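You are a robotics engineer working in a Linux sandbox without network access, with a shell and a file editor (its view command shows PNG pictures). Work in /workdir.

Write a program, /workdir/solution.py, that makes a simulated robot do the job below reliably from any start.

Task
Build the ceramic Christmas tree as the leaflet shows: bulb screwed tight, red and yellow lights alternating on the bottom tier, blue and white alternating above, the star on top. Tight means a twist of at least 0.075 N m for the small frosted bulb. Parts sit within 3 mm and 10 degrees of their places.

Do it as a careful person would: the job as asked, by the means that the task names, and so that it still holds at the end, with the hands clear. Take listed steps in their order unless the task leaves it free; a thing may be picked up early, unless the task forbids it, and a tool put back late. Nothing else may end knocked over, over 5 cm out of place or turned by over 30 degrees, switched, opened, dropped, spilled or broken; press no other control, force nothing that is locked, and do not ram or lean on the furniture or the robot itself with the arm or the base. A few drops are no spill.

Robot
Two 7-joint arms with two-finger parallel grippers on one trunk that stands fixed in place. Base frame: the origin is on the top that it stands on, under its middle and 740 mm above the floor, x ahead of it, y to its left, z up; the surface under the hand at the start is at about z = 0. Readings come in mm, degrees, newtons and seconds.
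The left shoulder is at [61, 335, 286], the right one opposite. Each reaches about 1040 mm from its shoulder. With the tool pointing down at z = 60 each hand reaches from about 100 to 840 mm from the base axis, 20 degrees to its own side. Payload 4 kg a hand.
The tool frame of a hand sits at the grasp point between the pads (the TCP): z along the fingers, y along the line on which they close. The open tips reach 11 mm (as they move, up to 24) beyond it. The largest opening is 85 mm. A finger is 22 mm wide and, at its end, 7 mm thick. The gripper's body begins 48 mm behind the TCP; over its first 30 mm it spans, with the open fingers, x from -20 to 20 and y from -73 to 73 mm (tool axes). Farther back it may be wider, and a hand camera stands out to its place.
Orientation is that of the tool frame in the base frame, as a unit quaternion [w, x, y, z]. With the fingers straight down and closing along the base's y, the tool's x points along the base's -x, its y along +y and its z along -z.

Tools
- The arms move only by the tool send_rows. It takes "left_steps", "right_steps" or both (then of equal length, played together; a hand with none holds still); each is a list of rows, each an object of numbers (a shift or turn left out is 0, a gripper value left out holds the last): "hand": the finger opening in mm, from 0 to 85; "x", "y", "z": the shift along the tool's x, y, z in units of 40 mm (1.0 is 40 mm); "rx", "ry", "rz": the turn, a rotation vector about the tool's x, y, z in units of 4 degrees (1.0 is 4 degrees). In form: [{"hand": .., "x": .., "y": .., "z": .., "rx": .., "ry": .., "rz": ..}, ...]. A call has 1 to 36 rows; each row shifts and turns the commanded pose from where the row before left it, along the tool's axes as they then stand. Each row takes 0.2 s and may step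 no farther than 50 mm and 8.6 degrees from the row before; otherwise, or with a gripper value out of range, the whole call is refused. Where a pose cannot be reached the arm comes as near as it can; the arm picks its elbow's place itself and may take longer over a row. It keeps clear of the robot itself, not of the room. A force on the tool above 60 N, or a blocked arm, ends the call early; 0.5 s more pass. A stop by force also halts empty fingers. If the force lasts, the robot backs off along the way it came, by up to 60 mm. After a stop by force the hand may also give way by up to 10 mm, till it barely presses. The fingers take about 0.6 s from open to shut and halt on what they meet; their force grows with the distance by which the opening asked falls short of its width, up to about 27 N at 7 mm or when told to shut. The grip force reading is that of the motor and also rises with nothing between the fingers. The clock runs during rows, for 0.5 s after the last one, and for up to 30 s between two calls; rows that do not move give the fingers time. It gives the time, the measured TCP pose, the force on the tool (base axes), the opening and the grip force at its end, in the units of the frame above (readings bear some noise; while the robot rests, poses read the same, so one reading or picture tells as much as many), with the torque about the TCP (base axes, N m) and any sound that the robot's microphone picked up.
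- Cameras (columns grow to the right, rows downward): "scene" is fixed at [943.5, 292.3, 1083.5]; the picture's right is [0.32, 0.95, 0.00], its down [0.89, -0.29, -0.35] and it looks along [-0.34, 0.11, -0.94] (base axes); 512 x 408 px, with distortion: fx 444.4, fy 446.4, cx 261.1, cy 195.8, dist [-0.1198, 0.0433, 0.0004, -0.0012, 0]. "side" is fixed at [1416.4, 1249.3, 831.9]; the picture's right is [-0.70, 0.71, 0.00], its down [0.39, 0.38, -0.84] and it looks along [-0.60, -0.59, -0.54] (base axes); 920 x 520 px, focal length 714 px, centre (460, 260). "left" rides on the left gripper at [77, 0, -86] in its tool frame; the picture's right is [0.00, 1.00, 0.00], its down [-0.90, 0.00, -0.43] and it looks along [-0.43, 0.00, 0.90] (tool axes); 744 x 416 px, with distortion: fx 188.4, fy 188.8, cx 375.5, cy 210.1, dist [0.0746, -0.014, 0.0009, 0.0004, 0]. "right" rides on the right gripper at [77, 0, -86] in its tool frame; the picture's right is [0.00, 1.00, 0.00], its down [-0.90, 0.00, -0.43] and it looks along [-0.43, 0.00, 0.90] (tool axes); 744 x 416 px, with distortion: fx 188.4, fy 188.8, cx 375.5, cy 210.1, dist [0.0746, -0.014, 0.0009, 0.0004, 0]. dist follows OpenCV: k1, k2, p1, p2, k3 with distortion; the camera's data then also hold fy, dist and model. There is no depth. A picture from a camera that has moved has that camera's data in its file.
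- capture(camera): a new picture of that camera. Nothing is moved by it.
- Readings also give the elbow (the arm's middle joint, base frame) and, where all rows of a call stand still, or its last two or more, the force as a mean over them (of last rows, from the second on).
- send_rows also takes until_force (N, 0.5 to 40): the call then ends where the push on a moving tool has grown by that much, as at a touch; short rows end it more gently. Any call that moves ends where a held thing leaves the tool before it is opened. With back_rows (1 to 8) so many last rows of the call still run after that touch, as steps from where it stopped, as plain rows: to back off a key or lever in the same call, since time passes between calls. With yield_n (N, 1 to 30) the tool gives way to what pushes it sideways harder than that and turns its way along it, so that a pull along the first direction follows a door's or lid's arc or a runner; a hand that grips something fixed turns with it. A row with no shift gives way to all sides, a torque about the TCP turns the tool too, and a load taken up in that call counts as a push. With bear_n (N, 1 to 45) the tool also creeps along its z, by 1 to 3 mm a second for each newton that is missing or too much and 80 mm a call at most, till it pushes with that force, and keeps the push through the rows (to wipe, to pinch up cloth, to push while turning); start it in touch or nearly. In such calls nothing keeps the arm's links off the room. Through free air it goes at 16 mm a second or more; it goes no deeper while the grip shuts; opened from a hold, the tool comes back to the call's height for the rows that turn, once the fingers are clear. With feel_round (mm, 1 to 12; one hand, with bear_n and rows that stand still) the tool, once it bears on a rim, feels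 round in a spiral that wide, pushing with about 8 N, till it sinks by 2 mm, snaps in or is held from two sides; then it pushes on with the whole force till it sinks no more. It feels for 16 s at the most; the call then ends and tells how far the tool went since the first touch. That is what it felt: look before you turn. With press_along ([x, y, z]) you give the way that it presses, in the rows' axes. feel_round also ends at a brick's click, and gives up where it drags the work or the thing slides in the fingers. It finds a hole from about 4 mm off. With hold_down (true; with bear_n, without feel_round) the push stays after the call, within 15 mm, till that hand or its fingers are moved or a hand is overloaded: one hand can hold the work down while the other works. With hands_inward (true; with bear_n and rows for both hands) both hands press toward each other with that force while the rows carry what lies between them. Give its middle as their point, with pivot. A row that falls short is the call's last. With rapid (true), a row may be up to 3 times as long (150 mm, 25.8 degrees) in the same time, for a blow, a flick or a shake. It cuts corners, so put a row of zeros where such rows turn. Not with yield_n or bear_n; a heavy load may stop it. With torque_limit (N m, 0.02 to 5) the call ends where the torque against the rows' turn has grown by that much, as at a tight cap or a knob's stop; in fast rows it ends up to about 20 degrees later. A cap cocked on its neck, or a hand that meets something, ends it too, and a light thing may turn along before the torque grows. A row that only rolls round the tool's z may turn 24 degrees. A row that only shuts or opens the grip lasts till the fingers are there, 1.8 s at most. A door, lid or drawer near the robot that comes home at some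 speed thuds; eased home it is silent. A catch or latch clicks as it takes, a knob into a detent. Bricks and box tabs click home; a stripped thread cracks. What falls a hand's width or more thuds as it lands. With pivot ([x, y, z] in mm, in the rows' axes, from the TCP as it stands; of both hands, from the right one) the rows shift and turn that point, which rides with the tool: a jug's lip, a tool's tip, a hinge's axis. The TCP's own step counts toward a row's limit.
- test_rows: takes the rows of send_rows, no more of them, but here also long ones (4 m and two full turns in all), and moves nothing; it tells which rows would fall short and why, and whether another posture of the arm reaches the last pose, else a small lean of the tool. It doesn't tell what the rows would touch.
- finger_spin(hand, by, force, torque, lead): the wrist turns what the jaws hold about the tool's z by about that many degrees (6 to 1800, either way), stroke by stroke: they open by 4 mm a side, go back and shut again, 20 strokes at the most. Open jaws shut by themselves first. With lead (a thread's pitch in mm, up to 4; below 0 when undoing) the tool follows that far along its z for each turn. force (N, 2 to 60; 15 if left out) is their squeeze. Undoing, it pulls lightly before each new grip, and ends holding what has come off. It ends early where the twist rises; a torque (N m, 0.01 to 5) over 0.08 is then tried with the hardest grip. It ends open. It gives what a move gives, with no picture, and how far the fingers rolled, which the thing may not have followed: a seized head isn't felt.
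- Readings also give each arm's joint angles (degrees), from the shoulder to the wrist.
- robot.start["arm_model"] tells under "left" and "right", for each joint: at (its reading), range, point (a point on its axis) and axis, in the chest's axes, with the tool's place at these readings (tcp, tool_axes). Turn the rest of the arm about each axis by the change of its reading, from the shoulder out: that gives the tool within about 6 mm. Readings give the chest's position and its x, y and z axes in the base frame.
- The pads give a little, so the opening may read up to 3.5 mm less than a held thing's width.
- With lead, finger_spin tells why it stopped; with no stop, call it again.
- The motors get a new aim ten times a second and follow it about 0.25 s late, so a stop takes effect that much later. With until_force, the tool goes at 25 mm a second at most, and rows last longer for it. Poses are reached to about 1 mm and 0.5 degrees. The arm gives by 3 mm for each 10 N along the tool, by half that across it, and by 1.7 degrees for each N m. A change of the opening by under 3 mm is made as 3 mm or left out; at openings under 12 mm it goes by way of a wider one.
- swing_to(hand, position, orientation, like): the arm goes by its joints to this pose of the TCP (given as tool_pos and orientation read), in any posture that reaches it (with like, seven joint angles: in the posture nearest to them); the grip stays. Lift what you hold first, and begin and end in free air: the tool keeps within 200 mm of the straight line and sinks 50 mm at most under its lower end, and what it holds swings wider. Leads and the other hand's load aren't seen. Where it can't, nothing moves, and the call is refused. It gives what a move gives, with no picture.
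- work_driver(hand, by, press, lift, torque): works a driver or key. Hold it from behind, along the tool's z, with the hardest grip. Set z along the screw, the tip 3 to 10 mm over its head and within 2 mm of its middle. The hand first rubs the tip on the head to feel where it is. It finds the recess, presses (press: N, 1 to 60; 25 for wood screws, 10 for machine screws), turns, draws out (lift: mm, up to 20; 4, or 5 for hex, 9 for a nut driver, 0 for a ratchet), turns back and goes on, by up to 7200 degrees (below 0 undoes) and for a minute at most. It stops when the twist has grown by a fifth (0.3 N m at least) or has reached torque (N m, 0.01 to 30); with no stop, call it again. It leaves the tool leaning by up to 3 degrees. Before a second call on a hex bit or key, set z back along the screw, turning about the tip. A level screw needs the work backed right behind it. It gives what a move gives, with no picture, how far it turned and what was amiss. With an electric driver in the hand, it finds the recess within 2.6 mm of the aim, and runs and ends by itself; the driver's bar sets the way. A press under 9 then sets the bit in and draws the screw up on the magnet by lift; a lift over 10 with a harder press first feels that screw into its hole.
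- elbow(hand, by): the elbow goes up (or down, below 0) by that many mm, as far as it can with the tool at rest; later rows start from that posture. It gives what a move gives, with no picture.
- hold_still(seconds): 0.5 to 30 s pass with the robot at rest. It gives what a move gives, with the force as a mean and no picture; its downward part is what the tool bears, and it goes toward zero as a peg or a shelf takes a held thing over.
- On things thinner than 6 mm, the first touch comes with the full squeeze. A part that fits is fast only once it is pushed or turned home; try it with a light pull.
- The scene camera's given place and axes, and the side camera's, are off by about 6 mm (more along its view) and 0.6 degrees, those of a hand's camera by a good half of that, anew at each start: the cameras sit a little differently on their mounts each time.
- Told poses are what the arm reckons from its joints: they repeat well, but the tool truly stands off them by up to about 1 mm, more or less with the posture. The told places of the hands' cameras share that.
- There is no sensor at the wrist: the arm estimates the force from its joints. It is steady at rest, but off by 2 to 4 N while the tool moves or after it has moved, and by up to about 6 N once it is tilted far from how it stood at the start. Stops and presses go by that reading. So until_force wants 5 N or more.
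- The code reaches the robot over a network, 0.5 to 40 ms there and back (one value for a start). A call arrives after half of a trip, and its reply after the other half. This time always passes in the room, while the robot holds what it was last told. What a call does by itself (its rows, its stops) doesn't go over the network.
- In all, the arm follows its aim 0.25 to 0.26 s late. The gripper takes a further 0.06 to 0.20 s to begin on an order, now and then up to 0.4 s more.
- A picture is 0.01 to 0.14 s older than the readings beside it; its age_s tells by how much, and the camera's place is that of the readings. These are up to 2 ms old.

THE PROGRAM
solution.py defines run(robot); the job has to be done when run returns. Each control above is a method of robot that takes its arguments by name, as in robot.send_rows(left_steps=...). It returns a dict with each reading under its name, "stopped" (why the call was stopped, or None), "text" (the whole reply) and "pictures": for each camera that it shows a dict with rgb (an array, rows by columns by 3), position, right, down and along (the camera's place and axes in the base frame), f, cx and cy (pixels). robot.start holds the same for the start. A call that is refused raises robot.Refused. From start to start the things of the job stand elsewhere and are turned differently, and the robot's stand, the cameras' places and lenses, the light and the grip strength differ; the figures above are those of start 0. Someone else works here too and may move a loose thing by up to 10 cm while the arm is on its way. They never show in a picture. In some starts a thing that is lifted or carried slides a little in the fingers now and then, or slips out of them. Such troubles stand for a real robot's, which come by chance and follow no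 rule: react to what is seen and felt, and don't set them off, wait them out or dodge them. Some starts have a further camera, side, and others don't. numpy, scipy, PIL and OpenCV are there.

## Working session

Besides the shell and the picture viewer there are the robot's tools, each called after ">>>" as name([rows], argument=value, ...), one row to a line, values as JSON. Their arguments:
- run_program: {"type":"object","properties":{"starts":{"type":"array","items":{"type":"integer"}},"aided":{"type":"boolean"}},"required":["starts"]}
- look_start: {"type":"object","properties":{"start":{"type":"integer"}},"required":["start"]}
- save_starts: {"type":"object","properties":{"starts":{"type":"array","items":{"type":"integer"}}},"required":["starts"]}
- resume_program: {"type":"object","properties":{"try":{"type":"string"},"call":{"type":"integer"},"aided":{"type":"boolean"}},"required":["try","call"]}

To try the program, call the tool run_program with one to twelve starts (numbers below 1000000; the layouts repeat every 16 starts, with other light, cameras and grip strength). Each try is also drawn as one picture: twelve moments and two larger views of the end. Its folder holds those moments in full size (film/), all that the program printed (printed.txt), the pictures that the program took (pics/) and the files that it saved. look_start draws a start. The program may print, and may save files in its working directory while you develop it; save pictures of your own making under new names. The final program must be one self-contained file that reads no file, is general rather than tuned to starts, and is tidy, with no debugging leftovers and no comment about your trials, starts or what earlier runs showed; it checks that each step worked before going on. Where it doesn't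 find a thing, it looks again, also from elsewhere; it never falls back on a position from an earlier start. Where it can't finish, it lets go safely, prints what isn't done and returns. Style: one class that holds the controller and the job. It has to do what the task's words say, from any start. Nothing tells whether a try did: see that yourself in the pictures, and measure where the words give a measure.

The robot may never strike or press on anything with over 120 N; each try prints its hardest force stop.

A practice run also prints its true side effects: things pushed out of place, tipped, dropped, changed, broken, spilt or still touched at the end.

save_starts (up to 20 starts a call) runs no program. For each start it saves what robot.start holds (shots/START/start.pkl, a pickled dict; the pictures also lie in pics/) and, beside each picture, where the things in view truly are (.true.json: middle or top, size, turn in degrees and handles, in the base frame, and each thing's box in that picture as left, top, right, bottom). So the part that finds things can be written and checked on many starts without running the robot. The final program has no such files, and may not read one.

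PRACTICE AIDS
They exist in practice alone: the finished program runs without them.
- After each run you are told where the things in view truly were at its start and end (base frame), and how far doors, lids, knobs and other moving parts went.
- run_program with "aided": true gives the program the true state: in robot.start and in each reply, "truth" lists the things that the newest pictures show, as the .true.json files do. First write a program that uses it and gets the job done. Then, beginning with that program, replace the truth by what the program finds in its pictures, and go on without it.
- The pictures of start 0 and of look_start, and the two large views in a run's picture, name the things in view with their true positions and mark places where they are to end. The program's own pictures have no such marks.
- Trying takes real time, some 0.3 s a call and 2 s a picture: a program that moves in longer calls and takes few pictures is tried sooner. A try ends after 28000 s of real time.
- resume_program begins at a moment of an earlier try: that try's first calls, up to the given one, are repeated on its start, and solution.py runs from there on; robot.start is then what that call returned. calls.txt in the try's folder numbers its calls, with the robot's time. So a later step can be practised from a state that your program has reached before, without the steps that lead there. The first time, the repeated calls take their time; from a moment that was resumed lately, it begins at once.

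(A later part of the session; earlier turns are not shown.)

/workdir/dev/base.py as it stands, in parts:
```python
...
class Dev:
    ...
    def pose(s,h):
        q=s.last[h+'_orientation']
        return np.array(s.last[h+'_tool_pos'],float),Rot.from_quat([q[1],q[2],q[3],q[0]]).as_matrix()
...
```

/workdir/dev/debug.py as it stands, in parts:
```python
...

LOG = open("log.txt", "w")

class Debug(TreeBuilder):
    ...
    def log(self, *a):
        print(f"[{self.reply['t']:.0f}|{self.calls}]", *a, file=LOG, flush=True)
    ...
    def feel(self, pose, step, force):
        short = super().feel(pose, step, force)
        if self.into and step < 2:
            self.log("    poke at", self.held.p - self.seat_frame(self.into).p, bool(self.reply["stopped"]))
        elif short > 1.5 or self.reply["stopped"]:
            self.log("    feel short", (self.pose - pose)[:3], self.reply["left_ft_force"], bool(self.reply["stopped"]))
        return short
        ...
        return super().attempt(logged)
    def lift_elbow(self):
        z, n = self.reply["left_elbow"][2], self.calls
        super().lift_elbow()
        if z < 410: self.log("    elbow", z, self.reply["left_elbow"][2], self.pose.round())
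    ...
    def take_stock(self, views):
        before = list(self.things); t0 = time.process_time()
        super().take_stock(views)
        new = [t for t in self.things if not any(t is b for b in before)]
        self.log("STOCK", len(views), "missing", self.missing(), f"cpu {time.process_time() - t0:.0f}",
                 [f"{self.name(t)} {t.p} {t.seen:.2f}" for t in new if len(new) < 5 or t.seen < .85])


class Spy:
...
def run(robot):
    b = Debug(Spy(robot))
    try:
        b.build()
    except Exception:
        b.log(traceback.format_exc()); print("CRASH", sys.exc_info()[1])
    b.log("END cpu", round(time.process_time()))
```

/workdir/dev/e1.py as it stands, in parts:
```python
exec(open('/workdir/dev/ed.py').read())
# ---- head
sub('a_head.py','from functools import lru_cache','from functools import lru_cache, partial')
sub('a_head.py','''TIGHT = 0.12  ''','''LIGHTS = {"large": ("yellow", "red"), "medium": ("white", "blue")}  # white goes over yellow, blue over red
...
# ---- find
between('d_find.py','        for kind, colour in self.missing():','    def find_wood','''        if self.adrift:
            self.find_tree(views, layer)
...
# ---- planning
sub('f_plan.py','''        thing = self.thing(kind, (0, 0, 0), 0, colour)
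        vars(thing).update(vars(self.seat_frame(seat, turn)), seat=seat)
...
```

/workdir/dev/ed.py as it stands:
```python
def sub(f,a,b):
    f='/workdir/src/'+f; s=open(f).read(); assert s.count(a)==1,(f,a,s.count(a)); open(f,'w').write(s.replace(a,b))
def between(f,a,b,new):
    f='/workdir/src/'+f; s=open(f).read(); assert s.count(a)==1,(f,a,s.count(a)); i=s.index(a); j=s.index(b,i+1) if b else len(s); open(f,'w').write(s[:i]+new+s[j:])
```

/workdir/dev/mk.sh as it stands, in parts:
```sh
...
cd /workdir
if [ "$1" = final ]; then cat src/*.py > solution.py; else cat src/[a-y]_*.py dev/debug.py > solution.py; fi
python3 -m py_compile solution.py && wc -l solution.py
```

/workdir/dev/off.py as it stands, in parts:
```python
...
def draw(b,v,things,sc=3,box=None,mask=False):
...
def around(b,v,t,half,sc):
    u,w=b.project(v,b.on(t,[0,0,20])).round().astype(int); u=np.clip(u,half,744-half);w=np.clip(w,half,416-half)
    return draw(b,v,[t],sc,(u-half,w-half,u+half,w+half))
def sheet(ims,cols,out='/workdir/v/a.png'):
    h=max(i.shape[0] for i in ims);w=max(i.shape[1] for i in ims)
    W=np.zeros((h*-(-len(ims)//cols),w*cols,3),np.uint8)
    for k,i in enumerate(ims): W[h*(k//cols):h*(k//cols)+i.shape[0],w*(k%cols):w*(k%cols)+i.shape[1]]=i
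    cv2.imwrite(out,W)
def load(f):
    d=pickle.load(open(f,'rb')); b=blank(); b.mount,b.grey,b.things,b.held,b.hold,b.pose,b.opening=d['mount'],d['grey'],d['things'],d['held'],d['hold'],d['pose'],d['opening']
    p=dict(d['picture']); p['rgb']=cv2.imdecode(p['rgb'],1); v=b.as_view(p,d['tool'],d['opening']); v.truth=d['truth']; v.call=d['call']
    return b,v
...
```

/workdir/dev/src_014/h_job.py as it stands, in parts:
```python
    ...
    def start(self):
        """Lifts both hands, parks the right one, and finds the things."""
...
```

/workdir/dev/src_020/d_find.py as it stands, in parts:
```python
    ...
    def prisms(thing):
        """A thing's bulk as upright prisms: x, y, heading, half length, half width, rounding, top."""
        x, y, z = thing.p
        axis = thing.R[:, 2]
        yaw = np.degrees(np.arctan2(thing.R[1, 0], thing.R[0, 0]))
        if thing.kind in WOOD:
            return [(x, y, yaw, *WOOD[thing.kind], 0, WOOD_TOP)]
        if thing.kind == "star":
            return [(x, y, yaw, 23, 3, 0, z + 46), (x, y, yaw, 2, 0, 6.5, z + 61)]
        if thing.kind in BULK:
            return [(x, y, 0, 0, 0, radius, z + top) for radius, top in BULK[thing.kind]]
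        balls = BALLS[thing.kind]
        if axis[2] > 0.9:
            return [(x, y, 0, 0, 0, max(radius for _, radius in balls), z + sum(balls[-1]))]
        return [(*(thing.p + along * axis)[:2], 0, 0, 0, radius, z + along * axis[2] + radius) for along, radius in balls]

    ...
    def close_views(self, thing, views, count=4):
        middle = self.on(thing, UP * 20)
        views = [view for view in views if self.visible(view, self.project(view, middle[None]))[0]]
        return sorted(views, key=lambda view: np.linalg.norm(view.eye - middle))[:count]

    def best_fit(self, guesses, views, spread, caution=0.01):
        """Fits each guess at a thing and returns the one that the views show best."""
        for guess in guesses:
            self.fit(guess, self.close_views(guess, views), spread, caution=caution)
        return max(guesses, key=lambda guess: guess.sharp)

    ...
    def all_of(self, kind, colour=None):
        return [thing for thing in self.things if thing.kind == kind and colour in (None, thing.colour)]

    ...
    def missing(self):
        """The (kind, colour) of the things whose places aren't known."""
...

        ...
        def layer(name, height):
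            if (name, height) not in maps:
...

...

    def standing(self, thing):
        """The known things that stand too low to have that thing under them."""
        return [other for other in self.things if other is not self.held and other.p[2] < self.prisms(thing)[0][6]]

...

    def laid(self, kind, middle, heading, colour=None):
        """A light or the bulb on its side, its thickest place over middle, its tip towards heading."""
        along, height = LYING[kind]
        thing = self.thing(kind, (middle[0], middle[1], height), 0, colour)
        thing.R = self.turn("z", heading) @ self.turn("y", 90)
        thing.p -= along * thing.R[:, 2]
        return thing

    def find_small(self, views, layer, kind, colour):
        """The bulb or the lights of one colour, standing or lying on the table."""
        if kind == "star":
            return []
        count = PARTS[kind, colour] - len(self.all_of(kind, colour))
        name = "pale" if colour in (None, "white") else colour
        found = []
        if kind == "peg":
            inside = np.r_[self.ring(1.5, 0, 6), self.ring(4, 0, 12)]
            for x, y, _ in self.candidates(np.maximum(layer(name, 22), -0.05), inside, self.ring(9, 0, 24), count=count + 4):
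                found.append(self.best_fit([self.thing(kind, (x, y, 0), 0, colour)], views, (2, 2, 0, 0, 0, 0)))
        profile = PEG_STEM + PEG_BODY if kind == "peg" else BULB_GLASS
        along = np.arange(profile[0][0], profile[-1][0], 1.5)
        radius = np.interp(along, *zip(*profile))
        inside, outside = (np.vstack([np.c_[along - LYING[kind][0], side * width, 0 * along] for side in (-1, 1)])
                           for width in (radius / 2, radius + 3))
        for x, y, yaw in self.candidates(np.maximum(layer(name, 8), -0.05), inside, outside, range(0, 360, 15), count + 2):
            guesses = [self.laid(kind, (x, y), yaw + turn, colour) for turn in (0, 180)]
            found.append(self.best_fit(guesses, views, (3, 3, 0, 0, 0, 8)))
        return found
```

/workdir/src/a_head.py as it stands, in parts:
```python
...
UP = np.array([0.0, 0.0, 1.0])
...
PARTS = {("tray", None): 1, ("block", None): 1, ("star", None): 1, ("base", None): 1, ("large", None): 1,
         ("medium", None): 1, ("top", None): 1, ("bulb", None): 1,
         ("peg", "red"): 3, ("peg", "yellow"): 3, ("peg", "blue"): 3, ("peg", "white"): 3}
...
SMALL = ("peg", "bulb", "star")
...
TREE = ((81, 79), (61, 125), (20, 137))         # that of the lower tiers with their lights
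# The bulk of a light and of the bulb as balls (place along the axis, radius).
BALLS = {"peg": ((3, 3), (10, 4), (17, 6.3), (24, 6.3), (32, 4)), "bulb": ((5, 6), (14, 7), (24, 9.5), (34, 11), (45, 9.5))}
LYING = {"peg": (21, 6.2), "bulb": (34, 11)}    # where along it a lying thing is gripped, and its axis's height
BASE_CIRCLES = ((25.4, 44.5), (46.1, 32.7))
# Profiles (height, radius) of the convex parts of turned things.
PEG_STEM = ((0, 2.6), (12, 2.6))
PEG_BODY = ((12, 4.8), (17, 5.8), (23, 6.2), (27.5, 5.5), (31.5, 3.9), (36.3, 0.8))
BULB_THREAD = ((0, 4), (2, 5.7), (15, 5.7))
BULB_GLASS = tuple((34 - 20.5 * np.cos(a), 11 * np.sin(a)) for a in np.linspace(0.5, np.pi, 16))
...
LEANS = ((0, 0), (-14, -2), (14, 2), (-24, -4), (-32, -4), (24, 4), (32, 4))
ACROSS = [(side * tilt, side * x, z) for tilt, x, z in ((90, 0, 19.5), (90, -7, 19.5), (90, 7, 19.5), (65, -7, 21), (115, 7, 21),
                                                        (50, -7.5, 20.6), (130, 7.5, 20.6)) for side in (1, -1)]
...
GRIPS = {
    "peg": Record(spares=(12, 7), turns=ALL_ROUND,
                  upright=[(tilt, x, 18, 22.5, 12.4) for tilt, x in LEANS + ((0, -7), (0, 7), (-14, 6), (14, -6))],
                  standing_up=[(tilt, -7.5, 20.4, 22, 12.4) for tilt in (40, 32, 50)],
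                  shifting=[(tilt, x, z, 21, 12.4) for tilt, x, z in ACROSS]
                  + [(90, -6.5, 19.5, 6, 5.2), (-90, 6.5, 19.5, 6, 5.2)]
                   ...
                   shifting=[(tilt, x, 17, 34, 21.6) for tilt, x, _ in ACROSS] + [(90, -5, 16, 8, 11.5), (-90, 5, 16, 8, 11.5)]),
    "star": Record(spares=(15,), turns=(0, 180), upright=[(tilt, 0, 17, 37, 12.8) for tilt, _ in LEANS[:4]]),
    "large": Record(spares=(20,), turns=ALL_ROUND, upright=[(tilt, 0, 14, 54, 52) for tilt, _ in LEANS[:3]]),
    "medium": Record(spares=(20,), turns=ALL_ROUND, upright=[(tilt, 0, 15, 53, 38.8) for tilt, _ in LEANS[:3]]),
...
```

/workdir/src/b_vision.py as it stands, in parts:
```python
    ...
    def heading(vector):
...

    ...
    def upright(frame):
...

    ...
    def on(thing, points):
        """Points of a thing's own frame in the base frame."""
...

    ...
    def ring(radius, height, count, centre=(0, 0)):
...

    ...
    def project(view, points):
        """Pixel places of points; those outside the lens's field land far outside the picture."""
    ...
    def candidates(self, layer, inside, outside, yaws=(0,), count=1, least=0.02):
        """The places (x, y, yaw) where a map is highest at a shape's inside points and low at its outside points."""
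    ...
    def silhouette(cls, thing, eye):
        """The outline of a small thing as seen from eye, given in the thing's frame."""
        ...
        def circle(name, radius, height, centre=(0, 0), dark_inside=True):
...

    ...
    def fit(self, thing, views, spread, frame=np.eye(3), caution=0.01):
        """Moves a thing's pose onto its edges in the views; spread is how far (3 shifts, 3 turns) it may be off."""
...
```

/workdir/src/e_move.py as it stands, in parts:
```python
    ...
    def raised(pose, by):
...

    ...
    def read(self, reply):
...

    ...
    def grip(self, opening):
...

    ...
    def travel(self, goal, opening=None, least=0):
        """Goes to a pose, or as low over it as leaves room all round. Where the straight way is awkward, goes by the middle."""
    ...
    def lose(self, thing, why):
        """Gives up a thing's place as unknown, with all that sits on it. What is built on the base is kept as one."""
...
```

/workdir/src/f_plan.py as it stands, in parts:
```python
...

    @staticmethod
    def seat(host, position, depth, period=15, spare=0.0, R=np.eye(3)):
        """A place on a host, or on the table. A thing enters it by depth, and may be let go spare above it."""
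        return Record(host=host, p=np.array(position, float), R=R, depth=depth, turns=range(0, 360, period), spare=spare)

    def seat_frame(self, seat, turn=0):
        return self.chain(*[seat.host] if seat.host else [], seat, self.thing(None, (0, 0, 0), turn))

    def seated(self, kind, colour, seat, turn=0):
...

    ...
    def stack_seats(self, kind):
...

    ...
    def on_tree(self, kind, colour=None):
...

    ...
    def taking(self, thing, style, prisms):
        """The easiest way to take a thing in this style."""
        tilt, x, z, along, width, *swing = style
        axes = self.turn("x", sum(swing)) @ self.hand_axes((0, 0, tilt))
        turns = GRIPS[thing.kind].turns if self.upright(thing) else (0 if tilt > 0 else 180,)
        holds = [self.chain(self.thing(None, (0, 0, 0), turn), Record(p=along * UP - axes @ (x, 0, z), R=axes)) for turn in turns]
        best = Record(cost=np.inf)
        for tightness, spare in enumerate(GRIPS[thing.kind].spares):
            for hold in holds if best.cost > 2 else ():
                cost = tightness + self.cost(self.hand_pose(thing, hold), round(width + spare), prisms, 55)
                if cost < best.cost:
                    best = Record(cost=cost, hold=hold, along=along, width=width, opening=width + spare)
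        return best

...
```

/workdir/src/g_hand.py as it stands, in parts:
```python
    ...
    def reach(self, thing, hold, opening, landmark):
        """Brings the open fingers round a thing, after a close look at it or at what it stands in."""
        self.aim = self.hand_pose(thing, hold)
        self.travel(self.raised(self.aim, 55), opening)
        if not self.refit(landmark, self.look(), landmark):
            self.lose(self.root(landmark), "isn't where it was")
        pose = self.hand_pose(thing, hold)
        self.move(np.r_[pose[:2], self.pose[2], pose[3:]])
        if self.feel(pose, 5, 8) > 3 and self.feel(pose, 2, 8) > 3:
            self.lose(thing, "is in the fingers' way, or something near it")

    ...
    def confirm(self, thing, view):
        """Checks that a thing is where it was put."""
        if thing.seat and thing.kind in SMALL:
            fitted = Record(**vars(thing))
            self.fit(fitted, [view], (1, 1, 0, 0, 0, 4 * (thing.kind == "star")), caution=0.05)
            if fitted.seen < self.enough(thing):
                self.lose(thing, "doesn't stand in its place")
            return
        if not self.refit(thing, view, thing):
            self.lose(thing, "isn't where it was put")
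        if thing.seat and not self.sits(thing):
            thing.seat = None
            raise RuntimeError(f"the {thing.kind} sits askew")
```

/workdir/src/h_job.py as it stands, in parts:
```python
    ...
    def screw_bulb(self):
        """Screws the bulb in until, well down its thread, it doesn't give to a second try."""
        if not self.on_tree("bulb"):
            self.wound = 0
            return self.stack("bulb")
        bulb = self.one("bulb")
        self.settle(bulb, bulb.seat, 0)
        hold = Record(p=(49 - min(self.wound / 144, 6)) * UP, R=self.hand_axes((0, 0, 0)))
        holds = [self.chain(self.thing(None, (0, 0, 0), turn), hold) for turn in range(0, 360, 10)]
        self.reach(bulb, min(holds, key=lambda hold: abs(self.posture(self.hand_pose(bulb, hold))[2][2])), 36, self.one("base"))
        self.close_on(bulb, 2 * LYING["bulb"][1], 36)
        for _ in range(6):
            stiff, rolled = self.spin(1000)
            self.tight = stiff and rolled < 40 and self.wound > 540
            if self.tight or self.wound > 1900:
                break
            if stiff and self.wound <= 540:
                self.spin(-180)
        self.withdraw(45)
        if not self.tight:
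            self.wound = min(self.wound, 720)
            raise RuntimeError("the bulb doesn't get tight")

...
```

View /workdir/v/b.png

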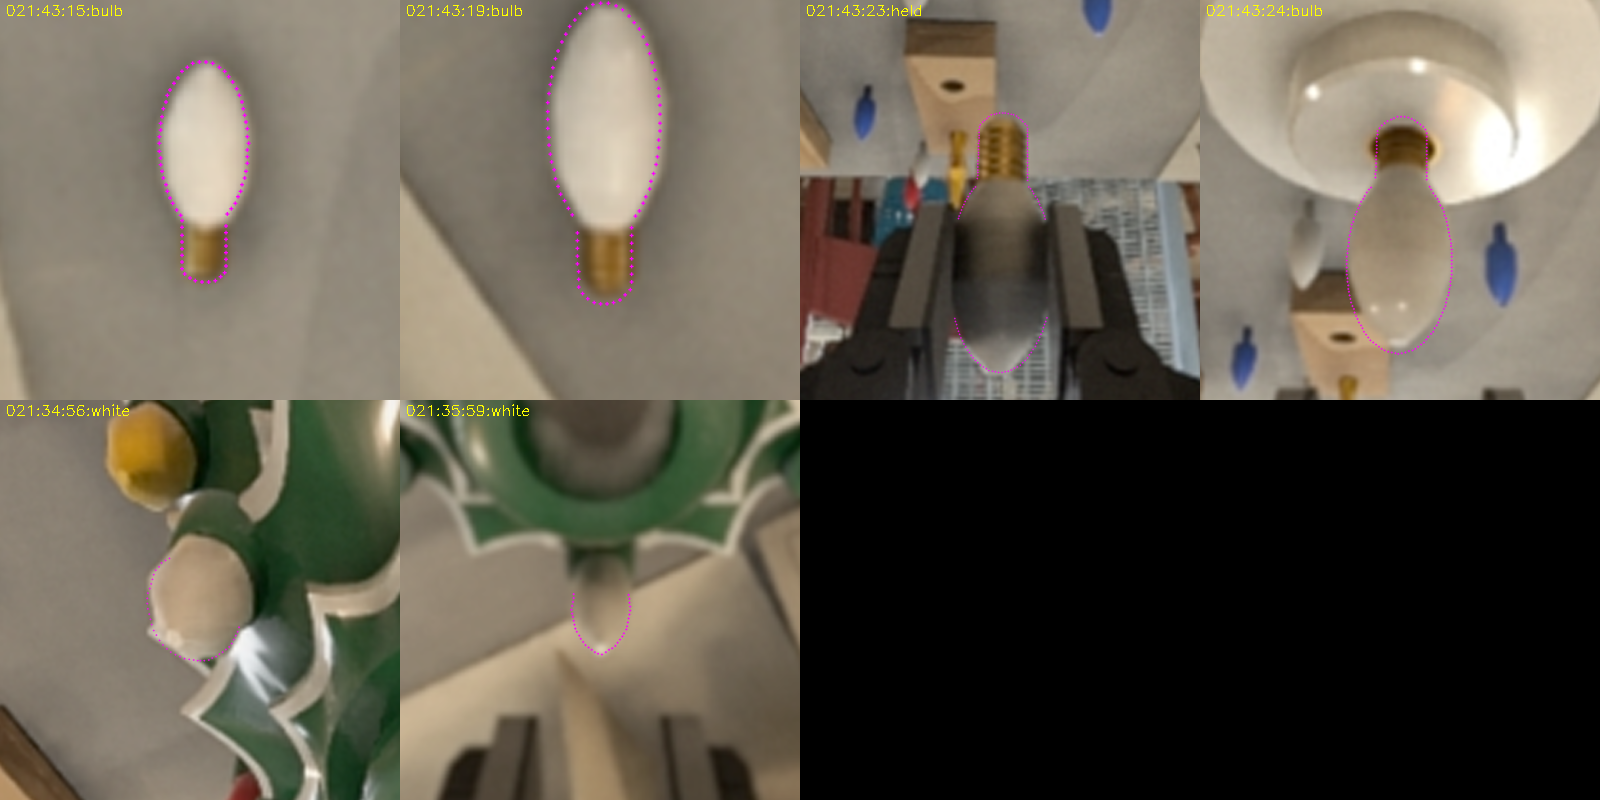

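View /workdir/v/a.png

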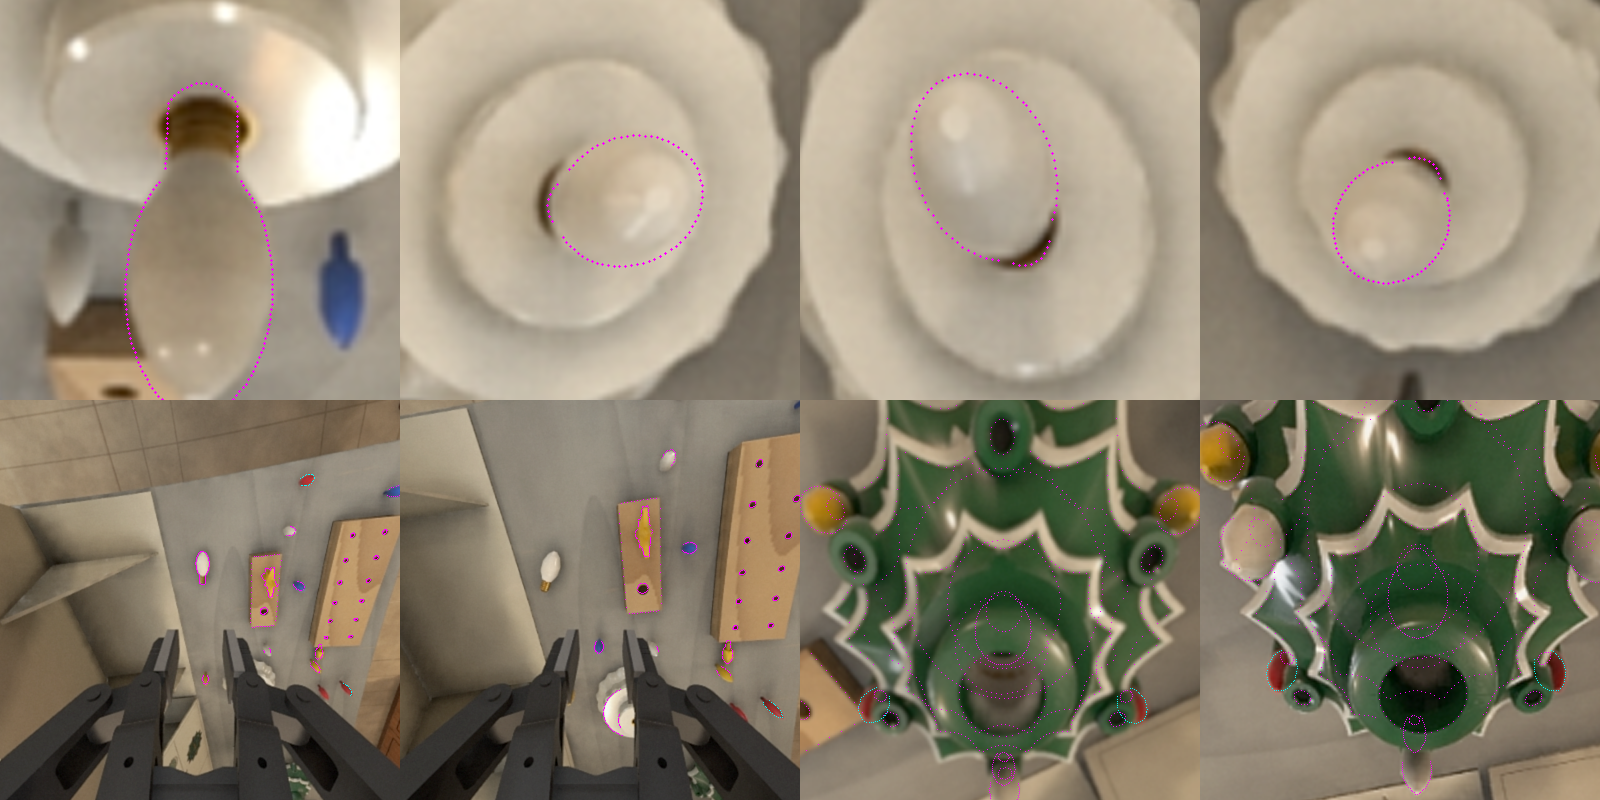

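```bash
cd /workdir; sed -n 55,68p runs/021_start43/calls.txt; ls runs/021_start43/film; cat dev/w13.py; python3 dev/w13.py 021; grep -h "refit large" runs/021_*/log.txt | grep -c nan; grep -h "refit \(large\|medium\|top\)" runs/021_*/log.txt | awk '{print $4, substr($6,1,3)}' | sort | uniq -c
```

```text
55 83.9 s capture
56 88.2 s send_rows
57 90.3 s send_rows
58 91.8 s send_rows
59 91.9 s capture
60 92.9 s send_rows
61 100.6 s send_rows
62 102.7 s send_rows
63 103.8 s send_rows
64 104.8 s send_rows
65 105.9 s send_rows
66 107.4 s send_rows
67 108.8 s send_rows
68 108.9 s capture
00_0s.png
01_24s.png
02_46s.png
03_88s.png
04_118s.png
05_150s.png
06_198s.png
07_247s.png
08_306s.png
09_380s.png
10_472s.png
11_559s.png
exec(open('/workdir/dev/off.py').read())
import re,copy
from collections import defaultdict
data=[]
for dd in sorted(sum((glob.glob(f'runs/{r}_start*') for r in sys.argv[1:]),[])):
    L=open(dd+'/log.txt').read().split('\n')
    for i,l in enumerate(L):
        m=re.search(r'v(\d+) held (\w+)peg',l)
        if not m or 'insert' not in L[i+2] or 'tray' in L[i+2]: continue
        c=next((re.search(r'v(\d+) confirm',x) for x in L[i+3:i+30] if 'confirm' in x),None)
        pokes=0
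        for x in L[i+3:]:
            if 'confirm' in x: break
            pokes+='poke' in x
        if not c: continue
        b,v=load(f'{dd}/v{int(m[1]):03d}.pkl'); h=b.held; host=b.one(L[i+2].split('insert')[1].split()[0])
        T2=pickle.load(open(f'{dd}/v{int(c[1]):03d}.pkl','rb'))['truth']
        near=lambda T:min([t for t in T if m[2]+' peg' in t['name']],key=lambda t:np.linalg.norm(b.on(h,18*UP)-t['centre']),default=None)
        t1,t2=near(v.truth),near(T2)
        if not t1 or not t2 or np.linalg.norm(np.subtract(t1['centre'],t2['centre'])[:2])>8: continue
        k=np.linalg.norm(b.on(host,b.sockets(host.kind))-h.p,axis=1).argmin()
        data.append(dict(f=f'{dd}/v{int(m[1]):03d}.pkl',host=host.kind,k=k,true=np.subtract(t2['centre'],t1['centre'])[:2],pokes=pokes,tilt=b.pose[5],colour=m[2],tt=t1['tilt']))
pickle.dump(data,open('/tmp/ins.pkl','wb'))
for host in ('large','medium'):
    D=[d for d in data if d['host']==host]; print(host,len(D),np.bincount([d['pokes'] for d in D]))
large 0 []
medium 0 []
39
     16 large 0.8
     87 large 0.9
     45 large 1.0
     39 large nan
     12 medium 0.7
     14 medium 0.8
     55 medium 0.9
     29 medium 1.0
      1 top 0.0
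     12 top 0.8
     21 top 0.9
```

```bash
cd /workdir; python3 - <<'E'
import glob,re,numpy as np
D=[]
for d in sorted(glob.glob('runs/02[01]_*')):
    C=[l.split() for l in open(d+'/calls.txt') if l[0].isdigit()]
    T={int(c[0]):float(c[1]) for c in C}
    L=open(d+'/log.txt').read().split('\n')
    for i,l in enumerate(L[:-1]):
        if 'PICK' in l:
            m=re.match(r'\[\d+\|(\d+)\]   v\d+ refit',L[i+1])
            if m and 'TROUBLE' not in L[i+2]:
                n=int(m[1]); dt=T[n+1]-T[n]; D.append(dt)
                if dt>3.8: print(d,round(dt,1),l[:120],L[i+2][:90] if 'feel' in L[i+2] else '')
print(np.percentile(D,[5,50,90,99]),len(D))
E
```

```text
runs/021_start41 3.9 [432|258] PICK redpeg [629.7 857.9   0. ]  pose [ 626.  857.   41. -165.    0.  -24.] cost 2.5 open 24.4 
runs/021_start43 7.7 [84|56] PICK bulb [424.3 724.2  11. ] lying pose [429. 758.  28. -98.   0.  -0.] cost 3.2 open 28.6 [103|63]     feel short [-0.5 -1.4  1.4] [-0.5, 0.0, 2.2] False
runs/021_start43 7.7 [112|73] PICK bulb [396.4 675.   11. ] lying pose [ 414.  705.   29. -120.    0.   25.] cost 8.7 open 28.6 
[2.9 3.1 3.2 3.2] 447
```

```bash
cd /workdir; export OMP_NUM_THREADS=1; python3 - <<'E'
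exec(open('/workdir/dev/off.py').read())
ims=[]
for f in ('021_start43/v015','021_start43/v019'):
    b,v=load(f'runs/{f}.pkl'); im=draw(b,v,[],2); print(b.pose,v.eye)
    for x,c in ((350,(0,0,255)),(366,(0,255,0)),(400,(255,0,0))):
        for p in b.project(v,np.array([(x,y,0) for y in range(430,900,5)],float)): cv2.circle(im,tuple((p*2).astype(int).tolist()),1,c,-1)
    ims.append(im)
sheet(ims,1)
E
```

```text
[428.8  758.1  239.5  -97.86   0.26   0.23] [442.09 834.28 320.15]
[ 414.3   705.3   222.4  -120.17   -0.12   24.99] [468.79 794.11 263.44]
```

View /workdir/v/a.png

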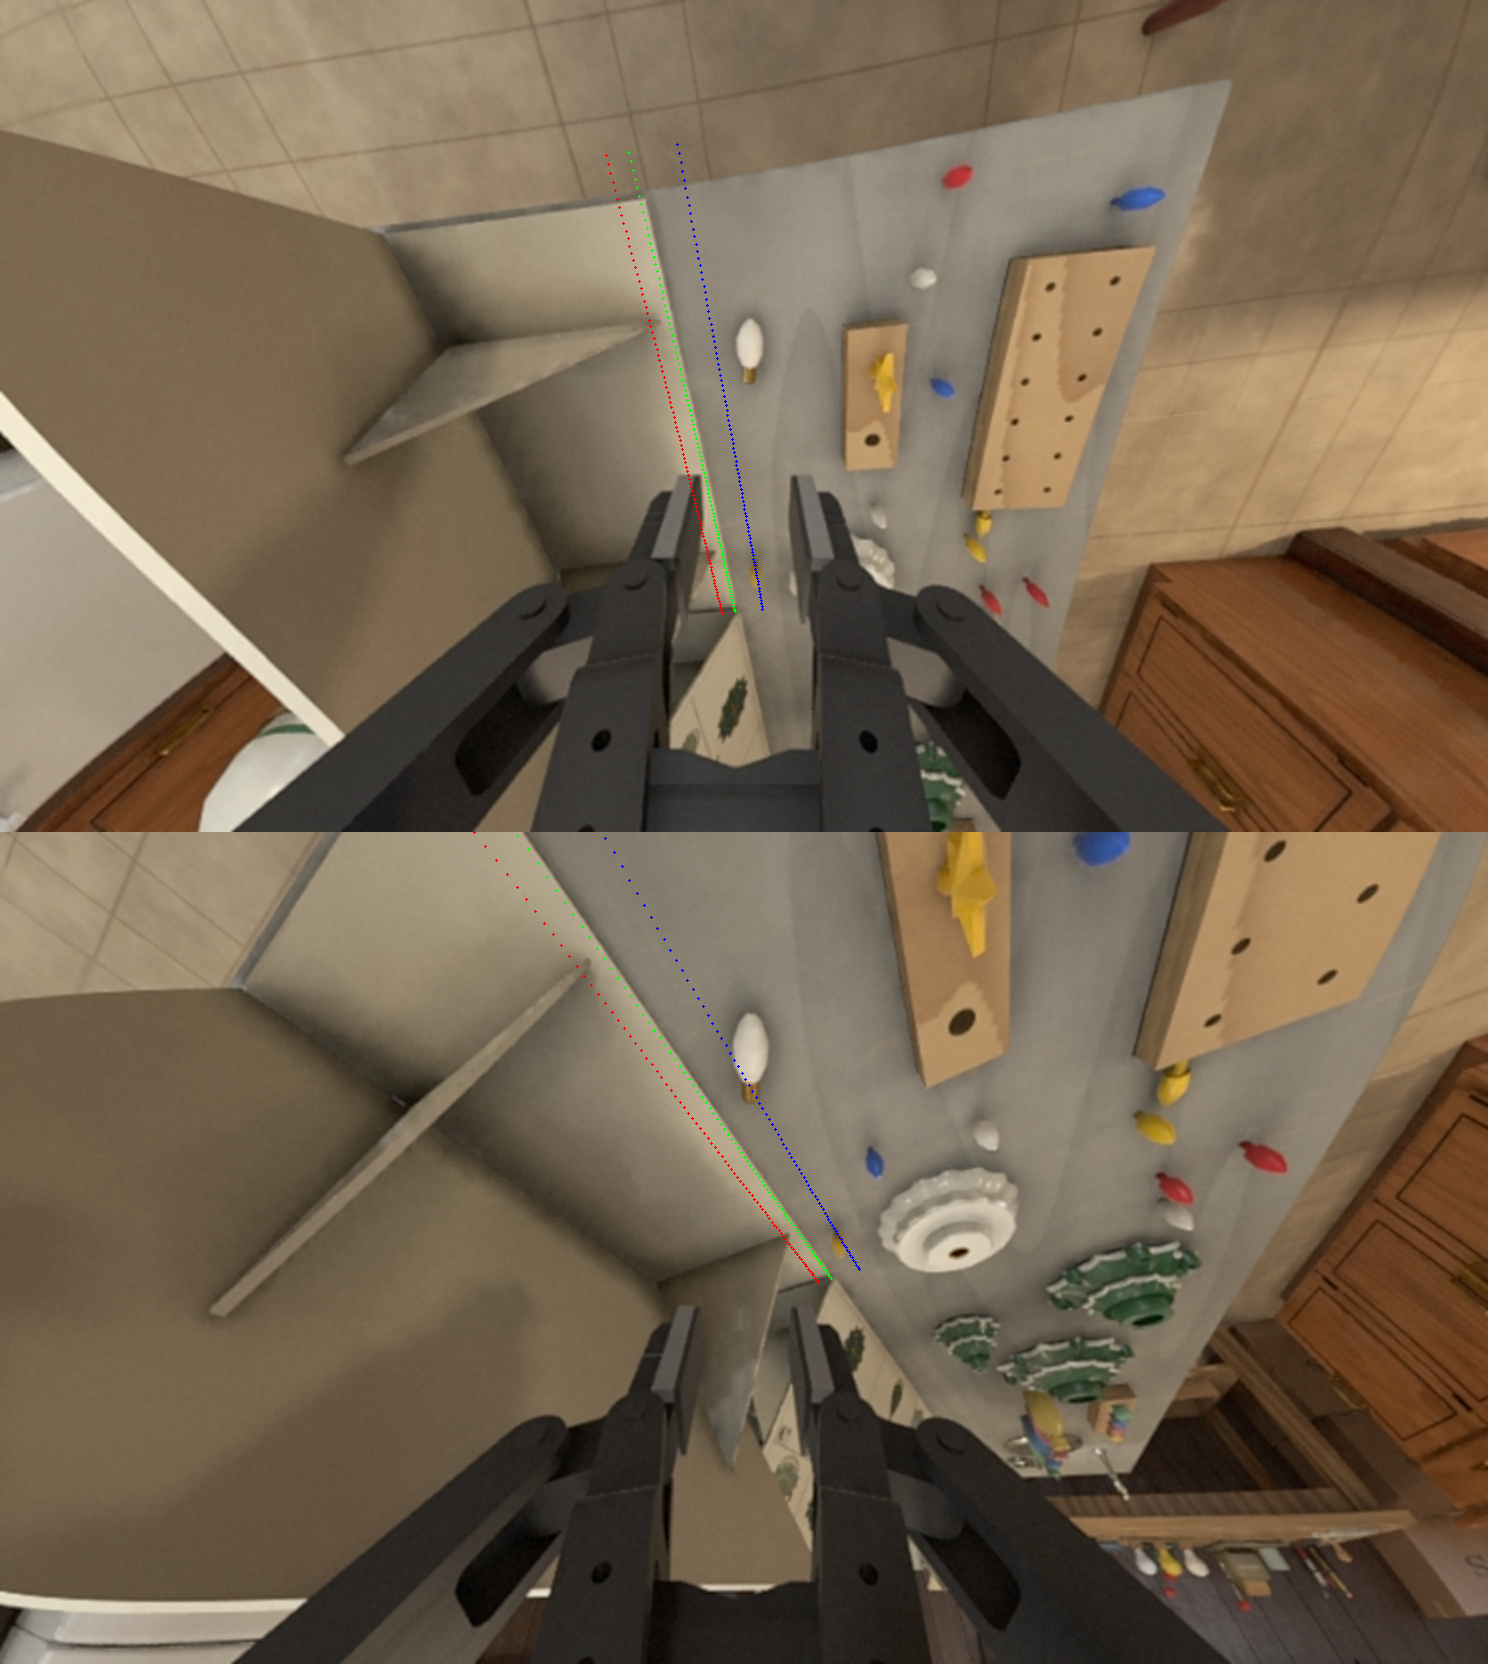

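```bash
cd /workdir; grep -H "slipped\|left the tool" runs/01[1-9]_*/printed.txt runs/02*/printed.txt | cut -c1-140; echo; grep -H "isn't where it was\|didn't come" runs/01[89]_*/printed.txt runs/02*/printed.txt | cut -c1-140; ls -d runs/01[1-9]_* runs/02* | wc -l
```

```text
runs/014_start6/printed.txt:Trouble: the peg slipped out of the fingers.
runs/018_start8/printed.txt:Trouble: the top slipped out of the fingers.
runs/019_start13/printed.txt:Trouble: the peg slipped out of the fingers.
runs/019_start18/printed.txt:Trouble: the medium slipped out of the fingers.
runs/019_start4/printed.txt:Trouble: the large slipped out of the fingers.
runs/020_start13/printed.txt:Trouble: the top slipped out of the fingers.

runs/018_start1/printed.txt:Trouble: the peg isn't where it was.
runs/018_start1/printed.txt:Trouble: the medium isn't where it was.
runs/018_start1/printed.txt:Trouble: the medium isn't where it was.
runs/018_start1/printed.txt:Trouble: the medium isn't where it was.
runs/018_start10/printed.txt:Trouble: the peg isn't where it was.
runs/018_start13/printed.txt:Trouble: the bulb isn't where it was.
runs/018_start13/printed.txt:Trouble: the bulb isn't where it was.
runs/018_start3/printed.txt:Trouble: the bulb isn't where it was.
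runs/018_start4/printed.txt:Trouble: the bulb isn't where it was.
runs/018_start4/printed.txt:Trouble: the bulb didn't come between the fingers.
runs/018_start4/printed.txt:Trouble: the bulb didn't come between the fingers.
runs/018_start7/printed.txt:Trouble: the peg didn't come between the fingers.
runs/018_start7/printed.txt:Trouble: the peg isn't where it was.
runs/018_start7/printed.txt:Trouble: the peg didn't come between the fingers.
runs/018_start9/printed.txt:Trouble: the bulb isn't where it was.
runs/018_start9/printed.txt:Trouble: the bulb isn't where it was.
runs/018_start9/printed.txt:Trouble: the bulb isn't where it was.
runs/018_start9/printed.txt:Trouble: the peg isn't where it was.
runs/019_start10/printed.txt:Trouble: the base isn't where it was.
runs/019_start10/printed.txt:Trouble: the medium isn't where it was.
runs/019_start13/printed.txt:Trouble: the bulb isn't where it was.
runs/019_start13/printed.txt:Trouble: the base isn't where it was.
runs/019_start31/printed.txt:Trouble: the peg isn't where it was.
runs/019_start31/printed.txt:Trouble: the peg didn't come between the fingers.
runs/020_start20/printed.txt:Trouble: the star isn't where it was.
runs/020_start23/printed.txt:Trouble: the peg isn't where it was.
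runs/021_start32/printed.txt:Trouble: the top isn't where it was.
runs/021_start43/printed.txt:Trouble: the bulb didn't come between the fingers.
77
```

```bash
cd /workdir; export OMP_NUM_THREADS=1; python3 - <<'E'
exec(open('/workdir/dev/ed.py').read())
# bulb
between('d_find.py','    @staticmethod\n    def enough(','    def standing(','''    @staticmethod
    def enough(thing):
        """The share of a thing's edges that has to be seen: less where it is partly hidden, and for the glinting star."""
        if thing.kind in SMALL:
            return (0.6 if thing.seat else 0.75) - 0.2 * (thing.kind == "star")
        return 0.5

''')
sub('g_hand.py','''        if thing.seat and thing.kind in SMALL:
''','''        if thing.seat and thing.kind == "bulb":
            return      # white on white: the fingers check it as they come to turn it
        if thing.seat and thing.kind in SMALL:
''')
sub('h_job.py','''        if not self.on_tree("bulb"):
            self.wound = 0
''','''        if not self.all_of("bulb"):     # the one place where it doesn't show is the base, so the fingers feel for it there
            self.things += [self.seated("bulb", None, seat) for seat in self.stack_seats("bulb")]
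        if not self.on_tree("bulb"):
            self.wound = 0
''')
sub('g_hand.py','''        self.travel(self.raised(self.aim, 55), opening)
''','''        self.travel(self.raised(self.aim, 55), opening)
        if self.pose[2] > self.aim[2] + 100:
            self.feel(self.raised(self.aim, 80), 5, 8)
''')
# lying star
sub('a_head.py','''BALLS = {"peg": ((3, 3), (10, 4), (17, 6.3), (24, 6.3), (32, 4)), "bulb": ((5, 6), (14, 7), (24, 9.5), (34, 11), (45, 9.5))}
LYING = {"peg": (21, 6.2), "bulb": (34, 11)}    # where along it a lying thing is gripped, and its axis's height
''','''BALLS = {"peg": ((3, 3), (10, 4), (17, 6.3), (24, 6.3), (32, 4)),
         "bulb": ((5, 6), (14, 7), (24, 9.5), (34, 11), (45, 9.5)),
         "star": ((4, 4), (14, 6), (36.5, 24))}
# Of a lying thing: where along it it is thickest, its axis's height there, and its turn about that axis.
LYING = {"peg": (21, 6.2, 0), "bulb": (34, 11, 0), "star": (36.5, 6.4, 90)}
''')
sub('a_head.py','# The bulk of a light and of the bulb as balls','# The bulk of the small things as balls')
sub('a_head.py','''    "star": Record(spares=(15,), turns=(0, 180), upright=[(tilt, 0, 17, 37, 12.8) for tilt, _ in LEANS[:4]]),
''','''    "star": Record(spares=(15, 8), turns=(0, 180), upright=[(tilt, 0, 17, 37, 12.8) for tilt, _ in LEANS[:4]],
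                   standing_up=[(tilt, -7, 18.8, 44, 45) for tilt in (40, 32, 50)],
                   shifting=[(tilt, x, z - 1.7, 44, 45) for tilt, x, z in ACROSS]),
''')
sub('d_find.py','''        if thing.kind == "star":
            return [(x, y, yaw''','''        if thing.kind == "star" and axis[2] > 0.9:
            return [(x, y, yaw''')
between('d_find.py','    def laid(','NOMATCH' and None,'''    def laid(self, kind, middle, heading, colour=None):
        """A small thing on its side, its thickest place over middle, its tip towards heading."""
        along, height, turn = LYING[kind]
        thing = self.thing(kind, (middle[0], middle[1], height), 0, colour)
        thing.R = self.turn("ZYZ", (heading, 90, turn))
        thing.p -= along * thing.R[:, 2]
        return thing

    def footprint(self, kind):
        """Points within and just round the outline of a lying thing, whose thickest place is at the origin."""
        laid = self.laid(kind, (0, 0), 0, "white")
        outline = list(self.silhouette(laid, (UP * 1000 - laid.p) @ laid.R))
        points, ahead = (self.on(laid, np.vstack([curve[i] for curve in outline])) for i in (1, 2))
        return points, ahead

    def find_small(self, views, layer, kind, colour):
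        """The star, the bulb or the lights of one colour, standing or lying on the table."""
        count = PARTS[kind, colour] - len(self.all_of(kind, colour))
        name = "gold" if kind == "star" else "pale" if colour in (None, "white") else colour
        found = []
        if kind == "peg":
            inside = np.r_[self.ring(1.5, 0, 6), self.ring(4, 0, 12)]
            for x, y, _ in self.candidates(np.maximum(layer(name, 22), -0.05), inside, self.ring(9, 0, 24), count=count + 4):
                found.append(self.best_fit([self.thing(kind, (x, y, 0), 0, colour)], views, (2, 2, 0, 0, 0, 0)))
        if kind == "star":
            inside, outside = np.r_[self.ring(7, 0, 10), self.ring(16, 0, 5)], -np.r_[self.ring(16, 0, 5), self.ring(22, 0, 5)]
            turns, spread = range(0, 360, 72), (3, 3, 1, 5, 5, 8)
        else:
            profile = PEG_STEM + PEG_BODY if kind == "peg" else BULB_GLASS
            along = np.arange(profile[0][0], profile[-1][0], 1.5)
            radius = np.interp(along, *zip(*profile))
            inside, outside = (np.vstack([np.c_[along - LYING[kind][0], side * width, 0 * along] for side in (-1, 1)])
                               for width in (radius / 2, radius + 3))
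            turns, spread = (0, 180), (3, 3, 0, 0, 0, 8)
        for x, y, yaw in self.candidates(np.maximum(layer(name, 8), -0.05), inside, outside, range(0, 360, 15), count + 2):
            found.append(self.best_fit([self.laid(kind, (x, y), yaw + turn, colour) for turn in turns], views, spread))
        return found
''')
between('d_find.py','    def footprint(','    def find_small(','')
sub('f_plan.py','''        turns = GRIPS[thing.kind].turns if self.upright(thing) else (0 if tilt > 0 else 180,)
''','''        turns = GRIPS[thing.kind].turns if self.upright(thing) else (self.heading(-tilt * thing.R[2]),)
''')
s=open('dev/debug.py').read()
s=s.replace('''    def lift_elbow(self):''','''    drops = []
    def send(self, rows, hand="left", **options):
        if self.held and self.held.kind in self.drops and not options and len(rows) > 1 and not self.into \\
                and self.dice.random() < (0.03 if self.held.kind == "peg" else 0.025 * len(rows) + 0.05):
            k = self.dice.integers(1, len(rows))
            self.drops.remove(self.held.kind)
            rows = rows[:k + 1]; rows[k] = {**rows[k], "hand": min(85, self.width + 5)}
            self.read(self.robot.send_rows(left_steps=rows[:36]))
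            self.log("DROP", self.name(self.held), self.held.p)
            rows = [{"hand": 0}]
            slipped, self.held = self.held, None
            slipped.p = slipped.p * (1, 1, 0)
            self.grip(min(self.width + 8, 85))
            self.lose(slipped, "was dropped on purpose")
        super().send(rows, hand, **options)
    def lift_elbow(self):''')
s=s.replace('''    b = Debug(Spy(robot))
''','''    b = Debug(Spy(robot))
    b.dice = np.random.default_rng(int(robot.start["pictures"]["left"]["rgb"].sum()) + 1)
    b.drops = list(DROPS(b.dice))
''')
s=s.replace('LOG = open(','DROPS = lambda dice: ["star", "peg", dice.choice(["bulb", "large", "medium", "top"])]\nLOG = open(')
open('dev/debug.py','w').write(s)
E
dev/mk.sh; cat > dev/t11.py <<'E'
exec(open('/workdir/dev/off.py').read())
run,lo,hi,kind=sys.argv[1],int(sys.argv[2]),int(sys.argv[3]),sys.argv[4]
L=[load(f'runs/{run}/v{n:03d}.pkl') for n in range(lo,hi+1)]
b=L[0][0]; V=[v for _,v in L]
orig=b.best_fit; F=[]
def spy(*a,**k):
    t=orig(*a,**k); F.append(t); print(t.kind,t.p,t.R[:,2],t.R[2],round(t.seen,2),round(t.sharp,2)); return t
b.best_fit=spy
b.take_stock(V); print(b.missing())
t=max(F,key=lambda t:t.sharp)
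sheet([around(b,v,t,40,5) for v in b.close_views(t,V)],4)
E
python3 dev/t11.py 020_start20 80 82 star
```

```text
1559 solution.py
star [549.51 441.91 171.68] [0. 0. 1.] [0. 0. 1.] nan 0
star [510.78 725.37  10.  ] [0. 0. 1.] [0. 0. 1.] 0.07 0.15
star [527.38 726.76  17.28] [ 0.77 -0.59 -0.26] [-0.1   0.96 -0.26] 0.84 1.79
star [640.13 580.11   8.53] [ 0.98 -0.18 -0.05] [ 0.06  1.   -0.05] 0.22 0.28
star [687.56 642.88   2.88] [-0.08  0.99  0.09] [0.01 1.   0.09] 0.09 0.12
[]
```

View /workdir/v/a.png

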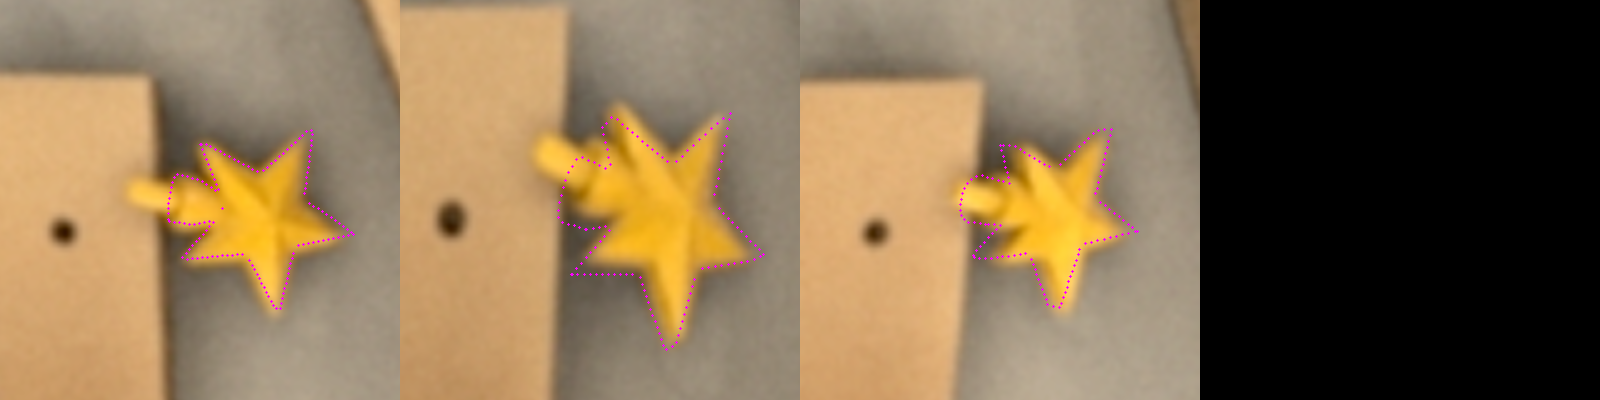

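```bash
cd /workdir; export OMP_NUM_THREADS=1; python3 - <<'E'
exec(open('/workdir/dev/ed.py').read())
sub('d_find.py','''            turns, spread = range(0, 360, 72), (3, 3, 1, 5, 5, 8)
''','''            turns = range(0, 360, 72)
''')
sub('d_find.py','''            turns, spread = (0, 180), (3, 3, 0, 0, 0, 8)
''','''            turns = (0, 180)
''')
sub('d_find.py','''            found.append(self.best_fit([self.laid(kind, (x, y), yaw + turn, colour) for turn in turns], views, spread))
''','''            thing = self.best_fit([self.laid(kind, (x, y), yaw + turn, colour) for turn in turns], views, (3, 3, 0, 0, 0, 8))
            for _ in range(3):
                if 0.4 < thing.seen < 0.93 or kind == "star":       # it may lean on something
                    self.fit(thing, self.close_views(thing, views), (2, 2, 2, 8, 8, 4))
            found.append(thing)
''')
s=open('dev/t11.py').read()
s=s.replace("t=max(F,","for t in F: print('  final',t.p,t.R[2],round(t.seen,2),round(t.sharp,2))\nt=max(F,")
open('dev/t11.py','w').write(s)
E
python3 dev/t11.py 020_start20 80 82 star; cat dev/t2.py
```

```text
star [549.51 441.91 171.68] [0. 0. 1.] [0. 0. 1.] nan 0
star [510.78 725.37  10.  ] [0. 0. 1.] [0. 0. 1.] 0.07 0.15
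star [524.87 725.62   6.4 ] [ 0.82 -0.57  0.  ] [-0.  1.  0.] 0.66 1.45
star [650.74 551.11   6.4 ] [0.67 0.74 0.  ] [-0.  1.  0.] 0.23 0.28
star [724.99 679.06   6.4 ] [-1.   -0.02  0.  ] [-0.  1.  0.] 0.1 0.11
[]
  final [549.51 441.91 171.68] [0. 0. 1.] nan 0
  final [510.78 725.37  10.  ] [0. 0. 1.] 0.07 0.15
  final [530.6  726.02  30.16] [-0.24  0.83 -0.5 ] 0.97 2.24
  final [650.23 552.21   6.56] [ 0.04  1.   -0.01] 0.24 0.29
  final [724.4  678.91   8.26] [ 0.07  1.   -0.04] 0.1 0.12
from off import *
import json
def true_things(s):
    T={}
    for f in glob.glob(f'/workdir/shots/{s%16}/pics/*.true.json'):
        for t in json.load(open(f))['things']: T[tuple(t['centre'])]=t
    return list(T.values())
def scan(s,d=None):
    b=blank(); V=[vw(b,f) for f in sorted(glob.glob(f'{d or "data/%d"%s}/x_s*.pkl'))]
    t0=time.time(); okc=b.calibrate(V); t1=time.time()
    b.take_stock(V); F=b.things; t2=time.time()
    T=true_things(s)+truth(V); print(s,okc,'t',np.diff([t0,t1,t2]).round(1),b.missing(),end=' ')
    out=[]
    for f in F:
        if f.kind in BULK:
            t=[t for t in T if f.kind in t['name']][0]; e=f.p[:2]-t['centre'][:2]; ya=b.wrap(b.heading(f.R[:,0])-t['yaw'],30 if f.kind=='top' else 60)*(f.kind!="base")
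            if f.seen<.85 or np.abs(e).max()>2 or abs(ya)>2: out.append(f'{f.kind[:3]} {f.seen:.2f} ({e[0]:.1f},{e[1]:.1f},{ya:.1f})')
        elif f.kind=='peg':
            c=b.on(f,UP*18); t=min([t for t in T if f.colour+' peg' in t['name']],key=lambda t:np.linalg.norm(c-t['centre'])); e=c-t['centre']
            if f.seen<.85 or np.abs(e).max()>2 or f.R[2,2]<.5: out.append(f'{f.colour[0]}{"L"*int(f.R[2,2]<.5)} {f.seen:.2f}'+(f' {c.round()} ({e[0]:.1f},{e[1]:.1f},{e[2]:.0f})' if np.abs(e).max()>2 else ''))
        elif f.seen<.85: out.append(f'{f.kind} {f.seen:.2f}')
    print(' | '.join(out),flush=True)
    pickle.dump((b.mount,b.grey,F),open(f'data/found{s}.pkl','wb'))
    return b,V,F
if __name__=='__main__':
    for s in map(int,sys.argv[1:]): scan(s)
```

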